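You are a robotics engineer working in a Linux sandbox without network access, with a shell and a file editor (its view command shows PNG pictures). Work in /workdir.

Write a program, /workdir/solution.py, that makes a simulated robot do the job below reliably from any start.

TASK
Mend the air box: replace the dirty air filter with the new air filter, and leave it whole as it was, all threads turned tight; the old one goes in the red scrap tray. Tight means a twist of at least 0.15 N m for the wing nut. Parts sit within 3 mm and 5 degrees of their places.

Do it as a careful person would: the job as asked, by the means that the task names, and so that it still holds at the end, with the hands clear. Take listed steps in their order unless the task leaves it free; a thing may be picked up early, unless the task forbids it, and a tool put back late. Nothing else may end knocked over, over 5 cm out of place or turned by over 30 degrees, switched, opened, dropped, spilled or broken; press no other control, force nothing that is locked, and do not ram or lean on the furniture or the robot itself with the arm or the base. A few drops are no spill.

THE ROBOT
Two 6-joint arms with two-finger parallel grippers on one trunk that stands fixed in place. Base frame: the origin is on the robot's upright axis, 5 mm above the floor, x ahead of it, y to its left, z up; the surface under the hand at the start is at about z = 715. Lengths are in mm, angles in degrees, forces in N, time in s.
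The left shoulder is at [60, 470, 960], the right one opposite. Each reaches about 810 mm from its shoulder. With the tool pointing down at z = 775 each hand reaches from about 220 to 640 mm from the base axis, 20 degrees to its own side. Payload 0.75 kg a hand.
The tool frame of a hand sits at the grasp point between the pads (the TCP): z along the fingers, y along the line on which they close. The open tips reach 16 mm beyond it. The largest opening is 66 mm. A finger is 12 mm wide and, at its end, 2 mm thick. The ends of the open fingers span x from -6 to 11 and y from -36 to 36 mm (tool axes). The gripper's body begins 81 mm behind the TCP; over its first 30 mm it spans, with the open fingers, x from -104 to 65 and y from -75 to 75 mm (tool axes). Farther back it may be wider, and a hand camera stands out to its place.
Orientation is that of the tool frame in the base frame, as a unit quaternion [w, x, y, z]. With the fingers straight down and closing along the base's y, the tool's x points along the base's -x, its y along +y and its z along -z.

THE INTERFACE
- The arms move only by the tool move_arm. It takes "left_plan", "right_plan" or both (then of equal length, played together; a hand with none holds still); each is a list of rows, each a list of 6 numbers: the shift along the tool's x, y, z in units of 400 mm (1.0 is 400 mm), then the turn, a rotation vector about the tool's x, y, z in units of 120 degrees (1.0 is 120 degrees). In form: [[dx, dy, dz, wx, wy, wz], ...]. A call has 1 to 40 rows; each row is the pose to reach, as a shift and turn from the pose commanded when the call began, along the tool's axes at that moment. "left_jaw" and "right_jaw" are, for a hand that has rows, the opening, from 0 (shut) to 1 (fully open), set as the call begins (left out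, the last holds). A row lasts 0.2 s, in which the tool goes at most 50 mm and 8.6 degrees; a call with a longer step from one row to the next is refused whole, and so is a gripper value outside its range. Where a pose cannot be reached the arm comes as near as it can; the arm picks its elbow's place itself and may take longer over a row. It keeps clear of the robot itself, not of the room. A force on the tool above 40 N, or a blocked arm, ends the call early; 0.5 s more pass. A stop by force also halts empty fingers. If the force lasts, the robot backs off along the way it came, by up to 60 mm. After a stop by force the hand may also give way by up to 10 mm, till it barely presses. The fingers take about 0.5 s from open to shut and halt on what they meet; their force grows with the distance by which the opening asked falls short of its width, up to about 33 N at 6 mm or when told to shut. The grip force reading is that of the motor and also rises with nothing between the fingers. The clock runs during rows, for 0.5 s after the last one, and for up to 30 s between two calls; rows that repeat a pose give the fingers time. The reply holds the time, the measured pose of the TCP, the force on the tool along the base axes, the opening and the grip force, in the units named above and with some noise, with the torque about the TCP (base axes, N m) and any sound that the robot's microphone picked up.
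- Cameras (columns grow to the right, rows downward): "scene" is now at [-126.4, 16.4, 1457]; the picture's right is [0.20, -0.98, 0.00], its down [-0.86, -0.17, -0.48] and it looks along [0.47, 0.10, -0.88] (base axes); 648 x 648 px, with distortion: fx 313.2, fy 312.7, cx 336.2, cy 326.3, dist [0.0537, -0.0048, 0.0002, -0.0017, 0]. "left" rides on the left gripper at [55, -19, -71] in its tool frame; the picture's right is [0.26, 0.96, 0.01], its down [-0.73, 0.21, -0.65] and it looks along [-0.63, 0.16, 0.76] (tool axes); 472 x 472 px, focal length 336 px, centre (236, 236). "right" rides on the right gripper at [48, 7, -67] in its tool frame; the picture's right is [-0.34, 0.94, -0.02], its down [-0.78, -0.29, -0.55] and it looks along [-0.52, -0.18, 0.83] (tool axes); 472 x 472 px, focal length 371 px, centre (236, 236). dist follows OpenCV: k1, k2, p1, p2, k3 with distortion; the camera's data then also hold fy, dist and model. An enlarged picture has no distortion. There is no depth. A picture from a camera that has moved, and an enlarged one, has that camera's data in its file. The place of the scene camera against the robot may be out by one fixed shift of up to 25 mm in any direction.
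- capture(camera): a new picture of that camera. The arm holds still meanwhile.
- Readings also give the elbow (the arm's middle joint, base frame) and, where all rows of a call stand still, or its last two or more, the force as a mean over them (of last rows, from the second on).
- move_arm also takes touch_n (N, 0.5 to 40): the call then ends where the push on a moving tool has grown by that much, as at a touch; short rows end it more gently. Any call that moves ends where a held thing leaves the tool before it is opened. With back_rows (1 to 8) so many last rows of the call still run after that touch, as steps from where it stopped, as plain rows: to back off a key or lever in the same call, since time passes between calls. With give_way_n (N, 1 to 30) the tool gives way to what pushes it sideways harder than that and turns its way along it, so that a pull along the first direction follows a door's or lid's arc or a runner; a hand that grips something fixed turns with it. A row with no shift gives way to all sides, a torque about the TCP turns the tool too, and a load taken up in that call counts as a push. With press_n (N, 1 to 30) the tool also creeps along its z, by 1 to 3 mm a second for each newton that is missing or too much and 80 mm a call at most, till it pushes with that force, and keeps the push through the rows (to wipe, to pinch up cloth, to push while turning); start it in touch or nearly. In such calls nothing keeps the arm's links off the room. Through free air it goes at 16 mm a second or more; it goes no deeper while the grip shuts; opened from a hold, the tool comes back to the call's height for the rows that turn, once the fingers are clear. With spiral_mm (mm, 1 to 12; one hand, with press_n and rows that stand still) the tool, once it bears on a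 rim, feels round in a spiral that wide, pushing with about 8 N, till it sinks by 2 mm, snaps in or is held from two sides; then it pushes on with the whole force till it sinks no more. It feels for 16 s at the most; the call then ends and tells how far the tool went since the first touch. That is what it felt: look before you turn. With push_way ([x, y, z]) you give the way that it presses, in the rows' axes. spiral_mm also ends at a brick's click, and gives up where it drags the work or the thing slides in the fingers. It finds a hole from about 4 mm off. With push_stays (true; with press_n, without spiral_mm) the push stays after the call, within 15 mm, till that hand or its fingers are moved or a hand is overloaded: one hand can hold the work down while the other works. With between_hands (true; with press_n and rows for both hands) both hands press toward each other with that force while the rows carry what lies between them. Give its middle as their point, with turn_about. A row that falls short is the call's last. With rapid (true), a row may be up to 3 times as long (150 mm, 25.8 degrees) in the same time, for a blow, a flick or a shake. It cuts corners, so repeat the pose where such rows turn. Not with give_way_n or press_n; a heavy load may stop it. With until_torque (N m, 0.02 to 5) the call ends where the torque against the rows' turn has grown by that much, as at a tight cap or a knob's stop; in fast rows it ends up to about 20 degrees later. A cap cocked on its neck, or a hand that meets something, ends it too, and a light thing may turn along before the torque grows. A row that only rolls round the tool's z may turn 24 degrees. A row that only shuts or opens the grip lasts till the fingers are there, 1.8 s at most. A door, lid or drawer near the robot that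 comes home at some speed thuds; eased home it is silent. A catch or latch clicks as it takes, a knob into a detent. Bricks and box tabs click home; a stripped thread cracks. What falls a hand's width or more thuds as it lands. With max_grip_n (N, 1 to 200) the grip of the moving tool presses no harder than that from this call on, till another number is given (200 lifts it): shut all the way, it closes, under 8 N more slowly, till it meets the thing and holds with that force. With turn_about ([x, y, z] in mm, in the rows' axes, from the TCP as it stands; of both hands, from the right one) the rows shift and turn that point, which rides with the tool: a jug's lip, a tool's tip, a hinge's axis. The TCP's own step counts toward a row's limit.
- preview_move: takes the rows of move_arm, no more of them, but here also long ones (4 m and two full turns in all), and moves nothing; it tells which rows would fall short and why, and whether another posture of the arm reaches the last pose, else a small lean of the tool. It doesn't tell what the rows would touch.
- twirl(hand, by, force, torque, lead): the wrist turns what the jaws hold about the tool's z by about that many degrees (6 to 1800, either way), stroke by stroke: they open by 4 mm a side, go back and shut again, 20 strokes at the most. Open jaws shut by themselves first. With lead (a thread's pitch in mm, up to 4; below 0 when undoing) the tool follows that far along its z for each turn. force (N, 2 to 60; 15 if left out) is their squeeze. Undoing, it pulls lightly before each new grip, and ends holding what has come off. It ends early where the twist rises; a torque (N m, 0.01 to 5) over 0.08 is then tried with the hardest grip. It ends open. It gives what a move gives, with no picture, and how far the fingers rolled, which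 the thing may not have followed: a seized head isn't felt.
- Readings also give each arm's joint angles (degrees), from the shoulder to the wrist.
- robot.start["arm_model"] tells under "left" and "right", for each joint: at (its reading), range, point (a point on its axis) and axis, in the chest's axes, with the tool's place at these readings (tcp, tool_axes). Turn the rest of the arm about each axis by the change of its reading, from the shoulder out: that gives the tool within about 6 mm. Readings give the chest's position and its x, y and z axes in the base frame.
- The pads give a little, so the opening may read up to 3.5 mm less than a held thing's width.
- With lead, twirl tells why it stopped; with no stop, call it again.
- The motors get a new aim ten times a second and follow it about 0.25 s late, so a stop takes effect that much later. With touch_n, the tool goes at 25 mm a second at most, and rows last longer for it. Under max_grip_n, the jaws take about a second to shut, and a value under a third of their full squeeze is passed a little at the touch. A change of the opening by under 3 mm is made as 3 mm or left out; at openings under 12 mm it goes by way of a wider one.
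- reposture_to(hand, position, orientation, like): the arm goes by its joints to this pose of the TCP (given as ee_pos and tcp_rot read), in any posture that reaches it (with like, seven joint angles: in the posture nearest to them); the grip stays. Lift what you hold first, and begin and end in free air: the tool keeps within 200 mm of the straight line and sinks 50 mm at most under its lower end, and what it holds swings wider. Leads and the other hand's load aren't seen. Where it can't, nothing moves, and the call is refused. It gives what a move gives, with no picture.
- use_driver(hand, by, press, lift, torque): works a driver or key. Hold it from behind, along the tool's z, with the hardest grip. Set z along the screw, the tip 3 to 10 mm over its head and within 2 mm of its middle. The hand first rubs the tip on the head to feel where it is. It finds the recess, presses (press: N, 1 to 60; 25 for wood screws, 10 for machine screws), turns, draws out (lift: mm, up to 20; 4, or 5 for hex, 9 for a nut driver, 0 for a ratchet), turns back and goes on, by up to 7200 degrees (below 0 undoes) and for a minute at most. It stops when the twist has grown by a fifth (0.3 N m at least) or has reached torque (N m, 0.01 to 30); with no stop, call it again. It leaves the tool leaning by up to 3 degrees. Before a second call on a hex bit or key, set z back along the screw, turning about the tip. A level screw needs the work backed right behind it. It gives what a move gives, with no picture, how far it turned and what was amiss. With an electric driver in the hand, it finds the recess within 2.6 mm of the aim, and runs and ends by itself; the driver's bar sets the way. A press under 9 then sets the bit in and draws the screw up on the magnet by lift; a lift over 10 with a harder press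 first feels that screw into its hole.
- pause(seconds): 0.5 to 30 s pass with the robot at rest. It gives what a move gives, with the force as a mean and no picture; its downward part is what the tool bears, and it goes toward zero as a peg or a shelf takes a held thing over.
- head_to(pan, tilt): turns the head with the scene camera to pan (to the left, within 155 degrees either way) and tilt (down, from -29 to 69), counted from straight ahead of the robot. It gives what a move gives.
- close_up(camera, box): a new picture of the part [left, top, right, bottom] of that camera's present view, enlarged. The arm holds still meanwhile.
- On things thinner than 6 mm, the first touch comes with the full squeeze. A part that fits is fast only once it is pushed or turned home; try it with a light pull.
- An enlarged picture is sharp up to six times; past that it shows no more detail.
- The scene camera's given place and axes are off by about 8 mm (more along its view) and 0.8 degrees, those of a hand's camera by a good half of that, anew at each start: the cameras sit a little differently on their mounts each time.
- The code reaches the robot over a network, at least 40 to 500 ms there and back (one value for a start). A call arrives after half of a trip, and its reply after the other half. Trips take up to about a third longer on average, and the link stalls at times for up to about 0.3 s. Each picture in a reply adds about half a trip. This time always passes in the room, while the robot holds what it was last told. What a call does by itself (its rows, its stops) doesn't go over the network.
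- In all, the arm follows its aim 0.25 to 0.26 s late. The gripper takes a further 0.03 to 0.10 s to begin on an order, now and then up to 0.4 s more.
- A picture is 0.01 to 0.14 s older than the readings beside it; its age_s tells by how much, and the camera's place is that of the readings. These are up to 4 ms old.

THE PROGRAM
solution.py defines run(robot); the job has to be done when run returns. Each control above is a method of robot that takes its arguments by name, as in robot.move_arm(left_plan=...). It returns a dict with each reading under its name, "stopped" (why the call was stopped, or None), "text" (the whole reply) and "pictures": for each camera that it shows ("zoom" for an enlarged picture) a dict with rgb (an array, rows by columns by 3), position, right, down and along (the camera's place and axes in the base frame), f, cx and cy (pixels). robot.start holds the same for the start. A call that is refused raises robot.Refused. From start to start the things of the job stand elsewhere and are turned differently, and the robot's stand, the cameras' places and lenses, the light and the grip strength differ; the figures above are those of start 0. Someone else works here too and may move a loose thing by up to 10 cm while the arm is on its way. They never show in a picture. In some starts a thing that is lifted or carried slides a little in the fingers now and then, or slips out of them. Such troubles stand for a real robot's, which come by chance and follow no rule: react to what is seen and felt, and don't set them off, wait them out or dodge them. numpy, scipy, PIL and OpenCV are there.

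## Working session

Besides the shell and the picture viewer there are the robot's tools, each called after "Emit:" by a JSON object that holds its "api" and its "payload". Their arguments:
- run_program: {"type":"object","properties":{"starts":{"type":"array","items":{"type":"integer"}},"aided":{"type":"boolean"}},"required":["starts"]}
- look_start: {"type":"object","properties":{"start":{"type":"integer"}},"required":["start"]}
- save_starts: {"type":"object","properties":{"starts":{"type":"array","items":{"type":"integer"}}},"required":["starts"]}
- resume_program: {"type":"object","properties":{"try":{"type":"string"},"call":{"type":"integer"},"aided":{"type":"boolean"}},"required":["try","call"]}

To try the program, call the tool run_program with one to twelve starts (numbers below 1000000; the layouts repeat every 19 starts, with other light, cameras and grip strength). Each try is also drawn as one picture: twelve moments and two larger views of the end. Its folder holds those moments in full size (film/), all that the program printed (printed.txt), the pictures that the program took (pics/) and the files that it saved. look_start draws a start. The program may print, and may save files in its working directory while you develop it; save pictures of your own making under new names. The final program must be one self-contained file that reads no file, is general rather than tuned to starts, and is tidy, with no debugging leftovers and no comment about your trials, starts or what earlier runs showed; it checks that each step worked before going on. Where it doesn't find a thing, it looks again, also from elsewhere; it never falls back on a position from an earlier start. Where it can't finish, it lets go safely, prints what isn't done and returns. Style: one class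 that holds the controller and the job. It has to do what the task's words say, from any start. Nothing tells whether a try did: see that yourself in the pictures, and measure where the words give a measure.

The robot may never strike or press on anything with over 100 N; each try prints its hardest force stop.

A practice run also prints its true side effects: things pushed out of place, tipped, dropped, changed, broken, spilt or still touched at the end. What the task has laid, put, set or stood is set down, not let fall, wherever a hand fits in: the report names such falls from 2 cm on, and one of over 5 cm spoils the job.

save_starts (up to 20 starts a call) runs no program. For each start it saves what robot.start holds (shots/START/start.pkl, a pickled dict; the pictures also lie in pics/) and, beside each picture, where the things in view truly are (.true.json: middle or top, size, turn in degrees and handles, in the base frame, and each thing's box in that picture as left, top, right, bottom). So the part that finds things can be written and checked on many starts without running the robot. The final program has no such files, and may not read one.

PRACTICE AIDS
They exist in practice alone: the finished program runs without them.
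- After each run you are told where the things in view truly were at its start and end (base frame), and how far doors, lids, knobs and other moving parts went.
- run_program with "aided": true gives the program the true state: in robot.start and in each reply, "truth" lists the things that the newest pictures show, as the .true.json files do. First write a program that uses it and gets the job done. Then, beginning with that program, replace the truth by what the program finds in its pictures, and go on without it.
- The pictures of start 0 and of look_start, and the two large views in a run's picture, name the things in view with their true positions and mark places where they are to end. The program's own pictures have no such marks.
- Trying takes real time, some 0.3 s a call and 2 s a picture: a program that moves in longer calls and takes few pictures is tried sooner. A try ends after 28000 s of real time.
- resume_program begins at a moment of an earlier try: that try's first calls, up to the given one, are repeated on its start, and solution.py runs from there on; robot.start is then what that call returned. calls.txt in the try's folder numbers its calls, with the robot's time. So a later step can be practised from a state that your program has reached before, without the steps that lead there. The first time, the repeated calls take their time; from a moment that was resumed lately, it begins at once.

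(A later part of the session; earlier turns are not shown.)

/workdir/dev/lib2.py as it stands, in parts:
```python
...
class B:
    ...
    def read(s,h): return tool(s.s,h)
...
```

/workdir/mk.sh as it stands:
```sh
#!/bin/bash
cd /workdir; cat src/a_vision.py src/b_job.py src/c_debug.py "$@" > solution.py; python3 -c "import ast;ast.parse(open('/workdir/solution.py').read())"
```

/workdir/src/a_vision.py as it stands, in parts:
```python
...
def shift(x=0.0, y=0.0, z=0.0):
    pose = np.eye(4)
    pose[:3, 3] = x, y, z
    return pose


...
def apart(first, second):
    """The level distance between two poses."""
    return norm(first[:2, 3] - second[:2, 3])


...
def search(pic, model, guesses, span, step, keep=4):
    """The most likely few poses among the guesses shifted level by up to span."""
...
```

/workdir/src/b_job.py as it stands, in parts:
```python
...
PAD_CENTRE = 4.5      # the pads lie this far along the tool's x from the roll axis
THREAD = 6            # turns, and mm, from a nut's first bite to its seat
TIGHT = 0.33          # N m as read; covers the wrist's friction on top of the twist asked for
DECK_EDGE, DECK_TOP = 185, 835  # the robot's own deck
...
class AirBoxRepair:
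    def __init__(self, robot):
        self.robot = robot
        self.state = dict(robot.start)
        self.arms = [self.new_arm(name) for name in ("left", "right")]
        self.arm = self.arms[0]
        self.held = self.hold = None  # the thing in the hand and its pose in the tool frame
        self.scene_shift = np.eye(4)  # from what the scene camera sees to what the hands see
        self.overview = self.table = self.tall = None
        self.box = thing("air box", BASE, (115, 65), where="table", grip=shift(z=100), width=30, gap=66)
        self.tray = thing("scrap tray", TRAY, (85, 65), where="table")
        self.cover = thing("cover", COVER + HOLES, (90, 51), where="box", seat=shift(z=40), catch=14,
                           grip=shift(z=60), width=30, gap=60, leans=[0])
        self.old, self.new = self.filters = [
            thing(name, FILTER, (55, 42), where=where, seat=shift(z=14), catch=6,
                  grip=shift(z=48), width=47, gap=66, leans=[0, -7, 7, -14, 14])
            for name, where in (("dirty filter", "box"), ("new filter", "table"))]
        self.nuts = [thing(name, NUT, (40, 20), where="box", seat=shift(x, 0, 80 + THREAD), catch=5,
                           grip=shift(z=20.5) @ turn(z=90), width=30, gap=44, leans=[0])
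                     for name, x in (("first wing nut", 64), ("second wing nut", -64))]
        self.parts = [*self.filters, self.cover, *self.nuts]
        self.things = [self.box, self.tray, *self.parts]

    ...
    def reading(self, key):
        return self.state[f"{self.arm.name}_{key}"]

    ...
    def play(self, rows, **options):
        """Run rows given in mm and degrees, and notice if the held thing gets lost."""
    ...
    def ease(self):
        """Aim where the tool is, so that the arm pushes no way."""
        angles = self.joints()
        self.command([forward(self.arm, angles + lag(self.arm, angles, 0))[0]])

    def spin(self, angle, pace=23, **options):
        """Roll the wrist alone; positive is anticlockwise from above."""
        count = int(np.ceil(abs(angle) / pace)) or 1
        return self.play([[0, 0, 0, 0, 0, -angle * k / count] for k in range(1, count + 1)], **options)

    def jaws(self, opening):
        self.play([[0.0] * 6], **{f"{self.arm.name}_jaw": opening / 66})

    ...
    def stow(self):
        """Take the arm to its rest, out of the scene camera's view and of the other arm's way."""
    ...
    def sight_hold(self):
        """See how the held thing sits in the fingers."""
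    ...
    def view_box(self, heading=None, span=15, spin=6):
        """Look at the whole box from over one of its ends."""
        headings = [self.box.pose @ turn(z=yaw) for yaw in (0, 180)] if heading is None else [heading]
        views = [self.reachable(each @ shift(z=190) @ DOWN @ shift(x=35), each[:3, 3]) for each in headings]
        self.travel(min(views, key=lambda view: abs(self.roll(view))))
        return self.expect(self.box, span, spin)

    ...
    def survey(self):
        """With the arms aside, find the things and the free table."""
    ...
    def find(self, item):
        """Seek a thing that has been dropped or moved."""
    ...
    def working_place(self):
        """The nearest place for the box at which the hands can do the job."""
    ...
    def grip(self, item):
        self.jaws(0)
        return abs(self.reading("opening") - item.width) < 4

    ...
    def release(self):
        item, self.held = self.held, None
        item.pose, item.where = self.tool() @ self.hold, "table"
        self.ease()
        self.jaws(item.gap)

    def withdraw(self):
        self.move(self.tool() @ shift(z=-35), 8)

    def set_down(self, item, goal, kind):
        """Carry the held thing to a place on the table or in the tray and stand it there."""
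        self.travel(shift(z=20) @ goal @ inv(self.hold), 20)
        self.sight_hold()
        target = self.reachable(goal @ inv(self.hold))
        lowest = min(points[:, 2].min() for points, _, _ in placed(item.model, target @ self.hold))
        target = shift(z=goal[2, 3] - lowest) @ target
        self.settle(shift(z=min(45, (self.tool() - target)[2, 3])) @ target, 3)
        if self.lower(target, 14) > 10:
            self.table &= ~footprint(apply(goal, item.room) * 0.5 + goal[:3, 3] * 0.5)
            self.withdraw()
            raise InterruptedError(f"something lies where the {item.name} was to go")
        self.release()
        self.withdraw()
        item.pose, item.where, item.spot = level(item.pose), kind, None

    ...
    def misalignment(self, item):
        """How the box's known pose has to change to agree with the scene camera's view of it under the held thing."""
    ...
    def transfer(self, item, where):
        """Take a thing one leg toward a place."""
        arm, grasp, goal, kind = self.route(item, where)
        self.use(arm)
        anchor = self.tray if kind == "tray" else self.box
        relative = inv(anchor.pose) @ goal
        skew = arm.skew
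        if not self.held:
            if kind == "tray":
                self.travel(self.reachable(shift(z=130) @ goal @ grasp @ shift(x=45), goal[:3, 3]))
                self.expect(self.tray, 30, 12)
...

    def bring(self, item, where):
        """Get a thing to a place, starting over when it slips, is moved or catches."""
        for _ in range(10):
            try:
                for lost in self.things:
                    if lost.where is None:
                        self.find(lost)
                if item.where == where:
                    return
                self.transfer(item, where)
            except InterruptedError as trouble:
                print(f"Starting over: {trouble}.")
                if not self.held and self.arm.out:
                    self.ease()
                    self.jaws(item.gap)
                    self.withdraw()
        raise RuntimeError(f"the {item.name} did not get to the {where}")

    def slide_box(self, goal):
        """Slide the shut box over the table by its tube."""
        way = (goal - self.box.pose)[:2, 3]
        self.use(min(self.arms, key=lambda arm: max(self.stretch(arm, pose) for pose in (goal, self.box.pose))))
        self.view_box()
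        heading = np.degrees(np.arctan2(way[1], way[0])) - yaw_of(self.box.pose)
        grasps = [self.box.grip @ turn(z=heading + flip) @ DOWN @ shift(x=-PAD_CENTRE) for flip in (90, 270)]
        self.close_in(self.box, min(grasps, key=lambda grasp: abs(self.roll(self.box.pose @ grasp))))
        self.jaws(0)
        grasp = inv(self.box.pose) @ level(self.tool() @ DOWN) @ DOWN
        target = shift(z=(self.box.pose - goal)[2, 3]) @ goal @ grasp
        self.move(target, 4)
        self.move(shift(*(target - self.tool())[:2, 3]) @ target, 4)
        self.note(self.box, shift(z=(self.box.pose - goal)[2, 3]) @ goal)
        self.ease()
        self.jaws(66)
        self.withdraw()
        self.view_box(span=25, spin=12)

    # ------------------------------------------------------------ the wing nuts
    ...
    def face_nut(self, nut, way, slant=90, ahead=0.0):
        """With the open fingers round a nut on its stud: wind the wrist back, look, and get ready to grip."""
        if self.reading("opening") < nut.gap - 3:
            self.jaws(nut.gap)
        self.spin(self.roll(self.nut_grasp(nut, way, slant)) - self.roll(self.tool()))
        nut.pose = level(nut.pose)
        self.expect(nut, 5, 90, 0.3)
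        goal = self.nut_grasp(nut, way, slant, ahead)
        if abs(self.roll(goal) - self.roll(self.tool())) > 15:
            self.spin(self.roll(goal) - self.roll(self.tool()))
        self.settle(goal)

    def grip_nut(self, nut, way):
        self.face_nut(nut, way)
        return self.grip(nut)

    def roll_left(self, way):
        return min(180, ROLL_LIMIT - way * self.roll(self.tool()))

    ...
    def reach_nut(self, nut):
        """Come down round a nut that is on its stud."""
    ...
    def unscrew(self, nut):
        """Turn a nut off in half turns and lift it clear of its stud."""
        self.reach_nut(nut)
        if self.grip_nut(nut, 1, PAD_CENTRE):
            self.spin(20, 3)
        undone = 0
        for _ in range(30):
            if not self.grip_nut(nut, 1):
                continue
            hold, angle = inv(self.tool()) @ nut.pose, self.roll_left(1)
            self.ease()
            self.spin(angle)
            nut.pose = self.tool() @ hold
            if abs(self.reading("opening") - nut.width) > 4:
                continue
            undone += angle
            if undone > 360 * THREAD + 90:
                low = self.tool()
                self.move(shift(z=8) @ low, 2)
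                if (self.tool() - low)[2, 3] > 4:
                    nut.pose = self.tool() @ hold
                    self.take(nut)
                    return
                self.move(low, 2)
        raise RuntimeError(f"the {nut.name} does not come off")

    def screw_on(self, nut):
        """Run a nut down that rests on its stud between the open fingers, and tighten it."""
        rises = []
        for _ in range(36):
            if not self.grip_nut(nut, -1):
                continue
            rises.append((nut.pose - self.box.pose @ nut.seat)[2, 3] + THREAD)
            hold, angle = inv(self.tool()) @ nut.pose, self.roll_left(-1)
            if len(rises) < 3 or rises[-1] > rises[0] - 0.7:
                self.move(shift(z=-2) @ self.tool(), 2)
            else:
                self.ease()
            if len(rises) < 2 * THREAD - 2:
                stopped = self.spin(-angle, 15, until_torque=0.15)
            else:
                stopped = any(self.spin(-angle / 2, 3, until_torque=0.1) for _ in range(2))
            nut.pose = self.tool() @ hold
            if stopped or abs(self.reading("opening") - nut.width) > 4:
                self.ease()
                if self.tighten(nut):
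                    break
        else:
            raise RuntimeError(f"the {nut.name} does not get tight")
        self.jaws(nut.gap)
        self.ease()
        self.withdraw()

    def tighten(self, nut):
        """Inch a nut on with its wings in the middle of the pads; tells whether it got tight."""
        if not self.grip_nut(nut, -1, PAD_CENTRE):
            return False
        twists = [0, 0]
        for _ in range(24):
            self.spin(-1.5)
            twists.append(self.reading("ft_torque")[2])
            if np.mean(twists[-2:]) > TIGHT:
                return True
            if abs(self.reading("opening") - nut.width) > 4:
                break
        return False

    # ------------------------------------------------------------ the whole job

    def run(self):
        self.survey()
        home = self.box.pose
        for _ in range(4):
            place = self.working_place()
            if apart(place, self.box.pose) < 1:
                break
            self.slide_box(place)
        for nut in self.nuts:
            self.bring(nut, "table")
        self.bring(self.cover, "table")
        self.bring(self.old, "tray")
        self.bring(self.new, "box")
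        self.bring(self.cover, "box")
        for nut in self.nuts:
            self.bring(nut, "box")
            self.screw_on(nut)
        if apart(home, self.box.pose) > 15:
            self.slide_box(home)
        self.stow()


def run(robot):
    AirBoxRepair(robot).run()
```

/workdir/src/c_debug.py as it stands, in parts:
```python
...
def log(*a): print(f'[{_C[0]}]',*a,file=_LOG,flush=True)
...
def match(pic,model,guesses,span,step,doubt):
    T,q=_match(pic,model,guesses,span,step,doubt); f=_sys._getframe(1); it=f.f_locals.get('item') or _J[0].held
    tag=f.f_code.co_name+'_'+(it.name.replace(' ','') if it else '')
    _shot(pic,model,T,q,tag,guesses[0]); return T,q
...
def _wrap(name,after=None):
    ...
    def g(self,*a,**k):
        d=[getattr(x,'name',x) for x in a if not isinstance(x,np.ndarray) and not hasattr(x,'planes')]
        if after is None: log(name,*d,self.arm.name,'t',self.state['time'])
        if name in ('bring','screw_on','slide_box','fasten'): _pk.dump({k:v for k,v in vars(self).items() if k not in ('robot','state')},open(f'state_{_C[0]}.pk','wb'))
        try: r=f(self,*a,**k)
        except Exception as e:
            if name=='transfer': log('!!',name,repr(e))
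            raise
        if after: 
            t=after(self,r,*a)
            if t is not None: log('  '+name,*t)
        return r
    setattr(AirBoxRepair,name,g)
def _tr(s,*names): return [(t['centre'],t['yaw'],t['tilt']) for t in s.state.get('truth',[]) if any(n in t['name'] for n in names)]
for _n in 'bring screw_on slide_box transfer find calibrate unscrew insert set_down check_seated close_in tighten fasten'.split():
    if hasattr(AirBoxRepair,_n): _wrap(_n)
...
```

```bash
cd /workdir && cut -c1-200 runs/016_start3/log.txt | tail -n +12
```

```text
[23]   #8 calibrate_ q 0.90 at [ 342.8  138.3  876.4 -154.3  179.8] chg [  5.5   6.3 -21.4   0.    0.   -0. ]
[25]   #9 sight_airbox q 0.94 at [389.2 154.4 713.6  19.4   2.6] chg [ 6.4  0.6  4.2  2.5 -0.7 -3.7]
[25]   calibrate [ 7.8 -3.3 -7.4] [-2.5  0.7  3.7]
[27]   #10 sight_airbox q 0.93 at [386.6 148.6 713.1  23.4   0. ] chg [ 0.3  0.1  0.5  0.  -0.   0.2]
[27]   #11 sight_firstwingnut q 0.89 at [442.9 172.5 796.5  23.6   0. ] chg [-2.3 -1.5 -2.6 -0.  -0.   0.2]
[29]   #12 sight_airbox q 0.85 at [387.  149.9 713.2  23.1   0.6] chg [ 0.5  1.3  0.1  0.4 -0.4 -0.2]
[29]   #13 sight_firstwingnut q 0.96 at [445.2 174.1 793.6  23.3   0. ] chg [ 0.3 -0.1 -6.1  0.   0.   0.2]
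[35]   #14 sight_firstwingnut q 0.93 at [444.6 171.7 793.6  22.4   0. ] chg [-0.6 -2.4 -0.  -0.   0.  -0.9]
[37]   #15 sight_firstwingnut q 0.91 at [446.2 173.7 793.5  22.9   0.1] chg [ 1.6  2.  -0.2 -0.1 -0.   0.4]
[37]   centre_camera [ 6.5 -3.4 -7.4] [-2.9  1.1  3.7]
[39]   #16 sight_firstwingnut q 0.91 at [445.4 172.9 793.4  22.9   0.1] chg [-0.8 -0.8 -0.1 -0.1 -0.   0. ]
[67] WAY 1 
 [[ 0.   -0.06 -0.13 -0.05 -0.04 -0.05 -0.07 -0.01 -0.04 -0.03 -0.07 -0.1  -0.1  -0.14 -0.08 -0.05 -0.1  -0.08 -0.09 -0.15  0.03 -0.08 -0.03 -0.01 -0.08]
 [18.3  18.5  18.7  18.9  18.9  19.1  18.9  18.7  18.7  18.5  18.3  18.3  18.1  18.3  18.3  18.1  18.1  18.1  18.1  18.3  18.3  18.5  18.5  18.5  18.5 ]
 [ 0.8   2.    1.    1.8   3.1   3.3   1.7   1.8   1.8   1.1   0.9   0.8   0.    1.    0.5   0.1   0.1   0.1   0.    0.5   0.6   0.8   1.3   1.9   1.6 ]
 [ 2.4   2.    2.8   2.9   3.8   4.5   4.6   3.7   2.8   3.5   3.8   2.8   1.4   3.4   3.2   2.4   1.7   1.7   2.7   0.2   2.7   0.8   0.3   0.6   0.9 ]
 [20.78 20.78 20.78 20.78 20.68 20.68 20.68 20.68 20.68 20.68 20.68 20.58 20.58 20.68 20.48 20.48 20.38 20.48 20.18 20.18 20.18 20.18 20.18 20.28 20.28]]
[71]   #17 sight_firstwingnut q 0.94 at [445.4 173.2 793.9  62.5   0.1] chg [ 0.   0.2  0.5 -0.1 -0.  39.6]
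[100] WAY 1 
 [[-0.08 -0.07 -0.02 -0.07 -0.09 -0.05 -0.1  -0.07 -0.09 -0.08 -0.05 -0.05 -0.09 -0.05 -0.01  0.02 -0.02 -0.03 -0.01  0.01 -0.05 -0.09 -0.06  0.01  0.  ]
 [18.5  18.7  18.9  18.5  18.7  18.7  18.5  18.7  18.5  18.5  18.7  18.7  18.7  18.7  18.7  18.7  18.7  18.7  18.7  18.7  18.5  18.3  18.3  18.3  18.3 ]
 [ 0.    0.5   0.9   0.1   0.3   0.7   0.5   0.    0.    0.2   1.1   0.3   0.1   0.3   0.2   0.    0.3   0.3   0.    0.7   0.3   0.    0.    0.5   0.1 ]
 [ 1.5   2.7   2.3   1.5   3.9   4.1   1.3   3.3   0.8   2.6   1.1   3.    2.2   2.8   1.7   1.7   2.4   1.    1.6   2.3   2.    1.9   2.8   2.6   2.5 ]
 [20.68 20.68 20.68 20.68 20.48 20.48 20.48 20.48 20.08 20.08 20.08 20.08 20.18 20.18 20.28 20.28 20.38 20.38 20.38 20.38 20.28 20.78 20.58 20.58 20.58]]
[104]   #18 sight_firstwingnut q 0.90 at [445.4 172.6 793.8 102.1   0.1] chg [ 0.  -0.5 -0.1  0.1  0.1 39.6]
[133] WAY -1 
 [[ 0.    0.04  0.01  0.    0.03  0.    0.13  0.09 -0.05  0.02  0.01  0.13  0.07  0.12  0.09  0.05  0.1   0.04  0.08  0.07  0.13  0.1   0.08  0.11  0.03]
 [18.5  18.5  18.7  18.7  18.7  18.7  18.5  17.6  17.6  17.8  17.8  18.1  18.1  18.1  18.1  18.1  18.1  18.3  18.3  18.3  18.3  18.3  18.1  18.1  18.1 ]
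 [ 0.6   0.4   0.1   0.6   0.4   0.3   0.4   0.    0.4   0.3   1.1   1.4   1.3   1.6   1.2   1.    1.3   1.9   2.2   2.    1.4   1.5   1.7   2.    1.2 ]
 [-4.5  -4.2  -3.9  -3.6  -4.9  -5.1  -3.1  -2.9  -4.2  -5.7  -4.   -4.6  -4.9  -4.6  -4.8  -5.3  -4.8  -5.   -6.2  -5.   -5.7  -4.5  -4.9  -5.7  -3.9 ]
 [21.58 21.58 21.58 21.58 21.58 21.48 21.48 21.68 21.68 21.68 21.68 21.68 21.68 21.68 21.68 21.68 21.78 21.78 21.78 21.78 21.78 21.78 21.78 21.78 21.78]]
[137]   #19 sight_firstwingnut q 0.90 at [445.5 172.7 793.5  60.6   0. ] chg [  0.1   0.   -0.2   0.    0.  -41.4]
[166] WAY -1 
 [[-0.02  0.04 -0.03  0.05 -0.02  0.1  -0.02  0.12  0.   -0.01 -0.02  0.    0.12  0.08  0.04  0.11  0.11  0.14  0.02  0.04  0.03  0.01  0.04  0.06  0.1 ]
 [18.3  18.3  18.3  18.5  18.3  18.3  18.3  18.3  18.3  18.3  18.3  18.3  18.3  18.3  18.3  18.3  18.3  18.3  18.5  18.5  18.1  17.8  18.3  18.5  18.7 ]
 [ 0.    0.5   0.3   1.2   0.    0.4   0.1   0.3   0.    0.    0.5   0.7   0.4   0.4   0.1   0.8   0.2   0.5   0.6   0.6   0.8   0.7   0.7   1.7   2.3 ]
 [ 1.1   1.1   0.7   3.1   0.3   1.7   1.2   2.5   1.3   2.2   1.4   1.1   3.3   2.    1.3   2.5   2.4   2.9  -0.1   0.7   2.6   0.1  -1.    0.   -0.3 ]
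 [19.68 19.68 19.58 19.58 19.68 19.98 19.98 19.98 19.98 19.98 19.98 19.88 19.78 19.78 19.78 19.78 19.78 19.78 19.68 19.68 19.48 19.48 19.48 19.58 19.68]]
[170]   #20 sight_firstwingnut q 0.90 at [445.8 172.9 793.1  24.4   0. ] chg [  0.3   0.2  -0.5  -0.    0.  -36.3]
[199] WAY -1 
 [[-0.03  0.05  0.02  0.12  0.03  0.18  0.08  0.2   0.17  0.14  0.24  0.25  0.34  0.31  0.36  0.34  0.34  0.39  0.41  0.3   0.42  0.5   0.45  0.47  0.38]
 [17.8  18.1  18.3  18.1  18.3  18.3  18.5  18.5  18.9  18.9  18.9  18.9  19.1  19.1  19.1  19.1  20.2  20.2  20.2  20.2  20.2  20.2  20.4  20.4  20.8 ]
 [ 0.4   1.1   2.    1.    1.6   1.7   2.2   1.9   3.1   3.2   3.3   3.4   3.6   3.3   3.8   3.9   7.8   7.8   8.3   8.    8.4   9.    9.1   9.6  10.4 ]
 [-1.5  -0.2  -0.5  -1.6  -0.2   2.2   0.    1.9   2.4  -0.5  -0.2  -0.5  -0.2  -0.3   0.8   0.    0.5  -1.1  -0.1  -1.3   0.5   0.2   0.3   0.6   0.3 ]
 [19.58 19.58 19.58 19.58 19.48 19.38 19.38 19.28 19.28 19.28 19.18 19.28 19.28 19.28 19.28 19.38 19.48 19.48 19.48 19.48 19.48 19.48 19.58 19.58 19.38]]
[202]   #21 sight_firstwingnut q 0.94 at [445.5 173.  793.4  -4.8   0.1] chg [ -0.4   0.1   0.4   0.   -0.1 -29.1]
[205]   #22 sight_airbox q 0.90 at [386.2 147.9 712.8  23.4   0.5] chg [ 0.1 -1.2 -0.9 -0.4  0.4  0.3]
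[205]   #23 sight_secondwingnut q 0.70 at [327.4 122.4 799.   23.4   0. ] chg [-1.3 -1.2 -0.1 -0.   0.  -0. ]
[207]   #24 sight_airbox q 0.93 at [388.7 150.  714.4  22.9   0.9] chg [ 1.3  0.9  1.3  0.4 -0.8 -0.5]
[207]   #25 sight_secondwingnut q 0.96 at [328.3 123.9 792.5  23.1   0.1] chg [ 0.4 -0.4 -6.9 -0.1 -0.   0.2]
[214]   #26 sight_secondwingnut q 0.96 at [328.4 124.2 793.   22.5   0.1] chg [ 0.1  0.3  0.5 -0.  -0.  -0.6]
[216]   #27 sight_secondwingnut q 0.96 at [328.3 123.9 792.9  22.9   0.3] chg [-0.1 -0.2 -0.2 -0.2 -0.   0.4]
[216]   centre_camera [ 6.6 -3.4 -7.4] [-2.9  1.6  3.8]
[218]   #28 sight_secondwingnut q 0.96 at [328.6 123.8 792.4  22.9   0. ] chg [ 0.3 -0.1 -0.5  0.  -0.  -0. ]
[246] WAY -1 
 [[-0.01  0.06  0.09  0.03  0.09  0.1   0.01  0.08  0.12  0.15  0.18  0.16  0.25  0.32  0.25  0.25  0.26  0.28  0.32  0.32  0.34  0.4   0.37  0.53  0.48]
 [17.8  17.8  18.1  18.5  18.5  18.1  18.5  18.5  18.7  18.7  18.9  18.9  19.1  19.1  19.5  19.5  19.5  19.7  19.7  19.7  19.7  19.7  19.9  19.9  19.9 ]
 [ 0.8   0.7   0.3   1.8   1.8   1.3   2.1   2.1   2.3   2.    2.7   2.9   3.    3.7   6.8   6.8   7.2   7.5   7.5   6.6   7.7   7.3   7.6   8.    8.1 ]
 [ 3.3   1.6   2.    3.7   2.1   2.9   1.6   4.5   3.    3.3   3.5   0.7   3.4   1.3   4.5  -0.9   2.2   2.4   3.2   2.8   2.3   1.9   2.    3.9   3.4 ]
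 [19.9  19.7  19.5  19.4  19.4  19.4  19.4  19.4  19.4  19.4  19.4  19.4  19.4  19.3  19.3  19.3  19.3  19.3  19.3  19.3  19.3  19.4  19.4  19.4  19.4 ]]
[250]   #29 sight_secondwingnut q 0.93 at [327.7 124.7 792.6  -5.8   0.1] chg [ -0.9   0.9   0.2  -0.1  -0.  -28.7]
[280]   TEXT stopped in row 1 (left hand): the held thing left the tool; the commanded pose is now the measured one ['stopped in row 1 (left hand): the held thing left the tool; the commanded pose is 
[280] WAY 1 
 [[ 0.01  0.02 -0.03 -0.03  0.01  0.   -0.06 -0.06 -0.09 -0.17 -0.31 -0.43 -0.38 -0.18 -0.24 -0.27 -0.33 -0.29 -0.31 -0.15 -0.28 -0.15 -0.12 -0.09  0.01]
 [18.3  18.3  18.3  18.3  18.5  18.5  18.3  18.9  18.9  19.3  19.5  19.9  19.9  19.9  19.7  19.7  19.5  19.5  19.5  19.3  19.3  18.9  18.7  18.3  17.6 ]
 [ 0.1   0.2   1.2   0.4   1.1   1.4   1.    1.7   2.4   3.3   4.2   7.7   8.    8.    7.4   7.1   7.    6.8   6.8   6.7   6.2   6.1   4.7   3.7   2.4 ]
 [ 4.5   4.1   3.7   2.4   3.2   4.4   2.5   3.1   1.9   0.9   7.    1.3   3.7   2.2   2.9   1.9   0.8   1.   -0.3   2.2  -0.5   0.5  -0.1  -0.2  -0.8 ]
 [18.2  18.1  18.   18.   18.   17.9  17.4  17.4  17.4  17.4  17.4  17.4  17.3  17.3  17.5  17.5  17.5  17.5  17.4  17.4  17.4  17.5  17.7  17.7  17.6 ]]
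[284]   #30 sight_secondwingnut q 0.96 at [327.5 125.3 792.8  32.    0.2] chg [-0.2  0.6  0.2 -0.2  0.  37.8]
[314] WAY 1 
 [[-0.11 -0.12 -0.01 -0.09  0.   -0.01 -0.03 -0.06 -0.11 -0.02 -0.16 -0.11 -0.09 -0.09 -0.13 -0.11 -0.1   0.04 -0.1  -0.12 -0.06 -0.13 -0.1  -0.14 -0.17]
 [17.8  17.8  18.1  17.8  18.1  17.8  18.1  17.8  18.1  18.1  18.1  18.1  18.1  18.1  18.1  18.1  18.1  17.8  18.1  18.1  18.1  18.1  18.1  18.1  17.8 ]
 [ 0.    0.2   0.9   0.2   0.8   0.9   0.5   0.2   1.5   0.7   1.1   1.5   0.8   1.    0.9   1.    0.8   0.6   0.7   1.1   1.5   1.    1.3   0.7   0.6 ]
 [-1.2   0.2   1.1  -0.8  -0.3  -0.1   0.3   1.1  -0.9  -0.1  -1.4  -1.9  -0.9  -0.7  -0.8  -1.4  -0.2  -0.3  -0.5  -1.8  -0.9  -0.6  -0.7  -2.   -1.7 ]
 [21.   20.8  20.8  20.8  20.8  21.   21.   20.4  20.3  20.3  20.3  20.3  20.3  20.3  20.3  20.3  20.3  20.5  20.5  20.5  20.5  20.5  20.5  20.5  20.5 ]]
[317]   #31 sight_secondwingnut q 0.95 at [327.4 125.2 793.   78.8   0.2] chg [-0.1 -0.1  0.2 -0.   0.1 46.7]
[318] END real 368 cpu 10
```

View /tmp/m.png

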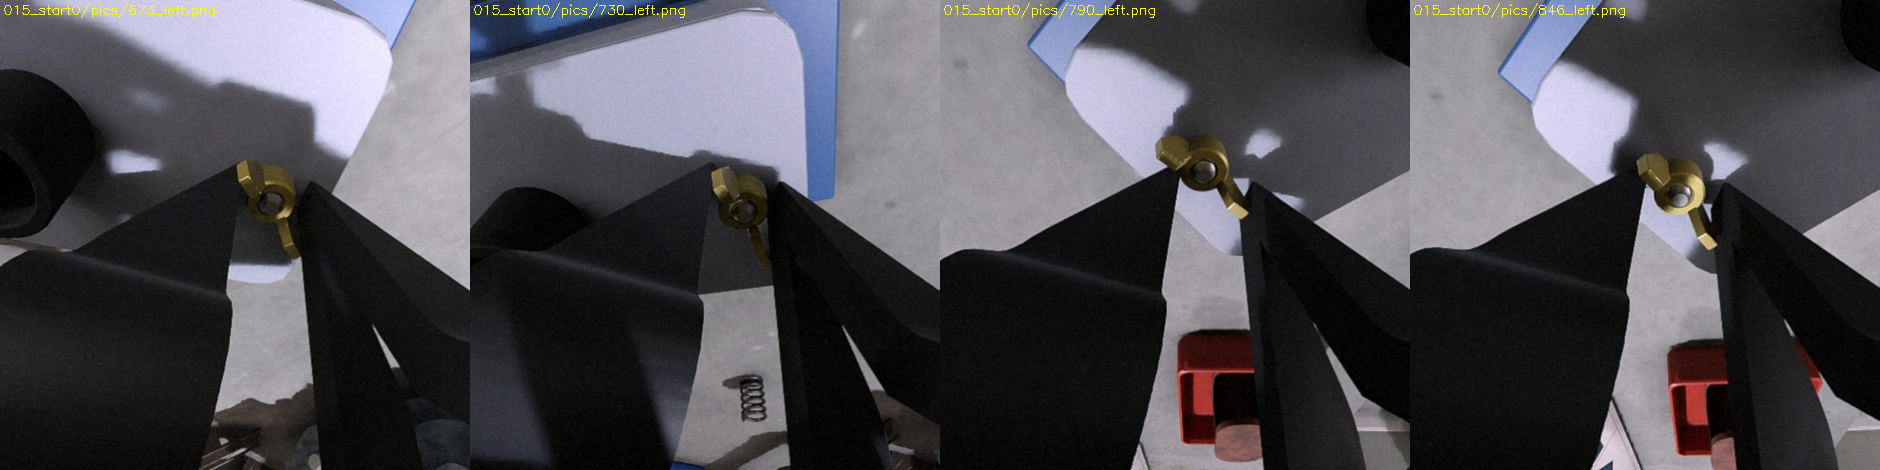

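```bash
cd /workdir && python3 - <<'E'
s=open('src/b_job.py').read()
def rep(a,b,n=1):
    global s
    assert s.count(a)>=1,a
    s=s.replace(a,b)
def cut(a,b,new):
    global s
    i=s.index(a); j=s.index(b,i); s=s[:i]+new+s[j:]
rep("TIGHT = 0.33          # N m as read; covers the wrist's friction on top of the twist asked for","TIGHT = 0.46          # N m as read; covers all friction on top of the twist asked for")
rep('''        return self.play([[0, 0, 0, 0, 0, -angle * k / count] for k in range(1, count + 1)], **options)
''','''        stopped = self.play([[0, 0, 0, 0, 0, -angle * k / count] for k in range(1, count + 1)], **options)
        if stopped:
            self.ease()
        return stopped
''')
rep('''                self.sight_hold()
                self.misalignment(item)
            elif attempt in (1, 8):''','''            if not is_nut and attempt in (0, 1, 8):''')
rep('''        if self.grip_nut(nut, 1, PAD_CENTRE):
            self.spin(20, 3)
''','''        self.brace_nut(nut, 1)
        self.spin(50, 3)
''')
rep('''    def roll_left(self, way):''','''    def brace_nut(self, nut, way):
        """Set the fingers' edges behind the wings, which bears more twist than a grip."""
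        self.face_nut(nut, way, 43 * way, PAD_CENTRE)
        self.ease()
        self.spin(-10 * way)
        self.jaws(18)

    def roll_left(self, way):''')
cut("    def tighten(","    # ------------------------------------------------------------ the whole job",'''    def tighten(self, nut):
        """Inch a nut on; tells whether it got tight."""
        self.brace_nut(nut, -1)
        twists = [0, 0]
        while len(twists) < 40 and self.roll_left(-1) > 0:
            self.spin(-4 if max(twists[-2:]) < TIGHT / 3 else -2)
            twists.append(self.reading("ft_torque")[2])
            if np.mean(twists[-3:]) > TIGHT or twists[-1] > 1.4 * TIGHT:
                return True
        return False

    def fasten(self, nut):
        """Take a nut one leg toward being tight on its stud; tells whether it is."""
        if nut.where == "box":
            self.reach_nut(nut)
        return self.transfer(nut, "box") and self.screw_on(nut)

''')
rep('''                self.ease()
                if self.tighten(nut):
                    break
''','''                if self.tighten(nut):
                    break
''')
rep('''        self.jaws(nut.gap)
        self.ease()
        self.withdraw()
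''','''        self.jaws(nut.gap)
        self.ease()
        self.withdraw()
        return True
''')
rep('''        """Take a thing one leg toward a place."""
''','''        """Take a thing one leg toward a place; tells whether it is there."""
        if item.where == where:
            return True
''')
cut("\n    def bring(","    def slide_box(",'''        return item.where == where

''')
cut("    def run(self):","def run(robot)",'''    def persist(self, step, *arguments):
        """Repeat a step till it is done, starting over when a thing slips, is moved or catches."""
        for _ in range(10):
            try:
                for item in self.things:
                    if item.where is None:
                        self.find(item)
                if step(*arguments):
                    return
            except InterruptedError as trouble:
                print(f"Starting over: {trouble}.")
                if not self.held and self.arm.out:
                    self.ease()
                    self.jaws(min(max(self.reading("opening") + 20, 44), 66))
                    self.withdraw()
        raise RuntimeError("it failed too often")

    def draw_near(self):
        """Slide the box to where the hands can do the job; tells whether it is there."""
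        start, place = self.box.pose, self.working_place()
        if apart(place, start) > 1:
            self.slide_box(place)
        return apart(place, start) <= 1

    def push_back(self):
        """Slide the box back by as much as it was drawn near; tells whether that is done."""
        if norm(self.drawn) > 15:
            self.slide_box(shift(*-self.drawn) @ self.box.pose)
        return norm(self.drawn) <= 15

    def run(self):
        self.survey()
        self.persist(self.draw_near)
        for nut in self.nuts:
            self.persist(self.transfer, nut, "table")
        self.persist(self.transfer, self.cover, "table")
        self.persist(self.transfer, self.old, "tray")
        self.persist(self.transfer, self.new, "box")
        self.persist(self.transfer, self.cover, "box")
        for nut in self.nuts:
            self.persist(self.fasten, nut)
        self.persist(self.push_back)
        self.stow()


''')
rep('''        self.overview = self.table = self.tall = None
''','''        self.overview = self.table = self.tall = None
        self.drawn = np.zeros(2)      # how far the hands have slid the box
''')
rep('''        self.view_box()
        heading = np''','''        self.view_box()
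        start, goal = self.box.pose, shift(*way) @ self.box.pose
        heading = np''')
rep('''        self.view_box(span=25, spin=12)
''','''        self.drawn += way
        self.view_box(span=25, spin=12)
        self.drawn += (self.box.pose - start)[:2, 3] - way
''')
open('src/b_job.py','w').write(s)
s=open('src/c_debug.py').read()
rep("('bring','screw_on','slide_box','fasten')","('persist','screw_on','find')")
rep("'bring screw_on","'persist screw_on")
rep("d=[getattr(x,'name',x) for x in a if not isinstance(x,np.ndarray) and not hasattr(x,'planes')]","d=[getattr(x,'name',x) for x in a if not isinstance(x,np.ndarray) and not hasattr(x,'planes') and not callable(x)]")
rep("if name=='transfer': log('!!',name,repr(e))","if name in ('transfer','screw_on','slide_box','find'): log('!!',name,repr(e),'\\n      TRUTH',_tr(self,'filter','nut','cover','black air','scrap tray'))")
rep("[(t['centre'],t['yaw'],t['tilt'])","[(t['name'],t['centre'],t['yaw'],t['tilt'])")
rep("DRAG=90\n","")
open('src/c_debug.py','w').write(s)
E
./mk.sh
cat > dev/st.py <<'E'
import sys,glob,re
for d in sorted(glob.glob(f'/workdir/runs/{sys.argv[1]}_*'),key=lambda x:int(x.split('start')[-1])):
    L=open(d+'/log.txt').read().split('\n')
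    print('==',d.split('/')[-1],L[-2][:60])
    ins=[];tw=[];cur=None
    for i,l in enumerate(L):
        if '] insert' in l: cur=[l.split()[2][:3],0]; ins.append(cur)
        if re.match(r'\[\d+\] (check_seated|screw_on|!!|transfer)',l): cur=None
        if cur and '  lower' in l: cur[1]+=1
        if '] tighten' in l:
            t=[]
            for m in L[i+1:]:
                if re.match(r'\[\d+\] \w',m): break
                x=re.search(r'spin -[24] .* T (\S+)',m)
                if x: t.append(float(x.group(1)))
            tw.append((len(t),t[-3:]))
        if '!!' in l or 'Error' in l: print('   ',l[:150])
        if 'TEXT' in l and 'torque grew' not in l: print('   ',l[:150])
    print('    ins',ins,'tw',tw)
E
```

```text
(no output)
```

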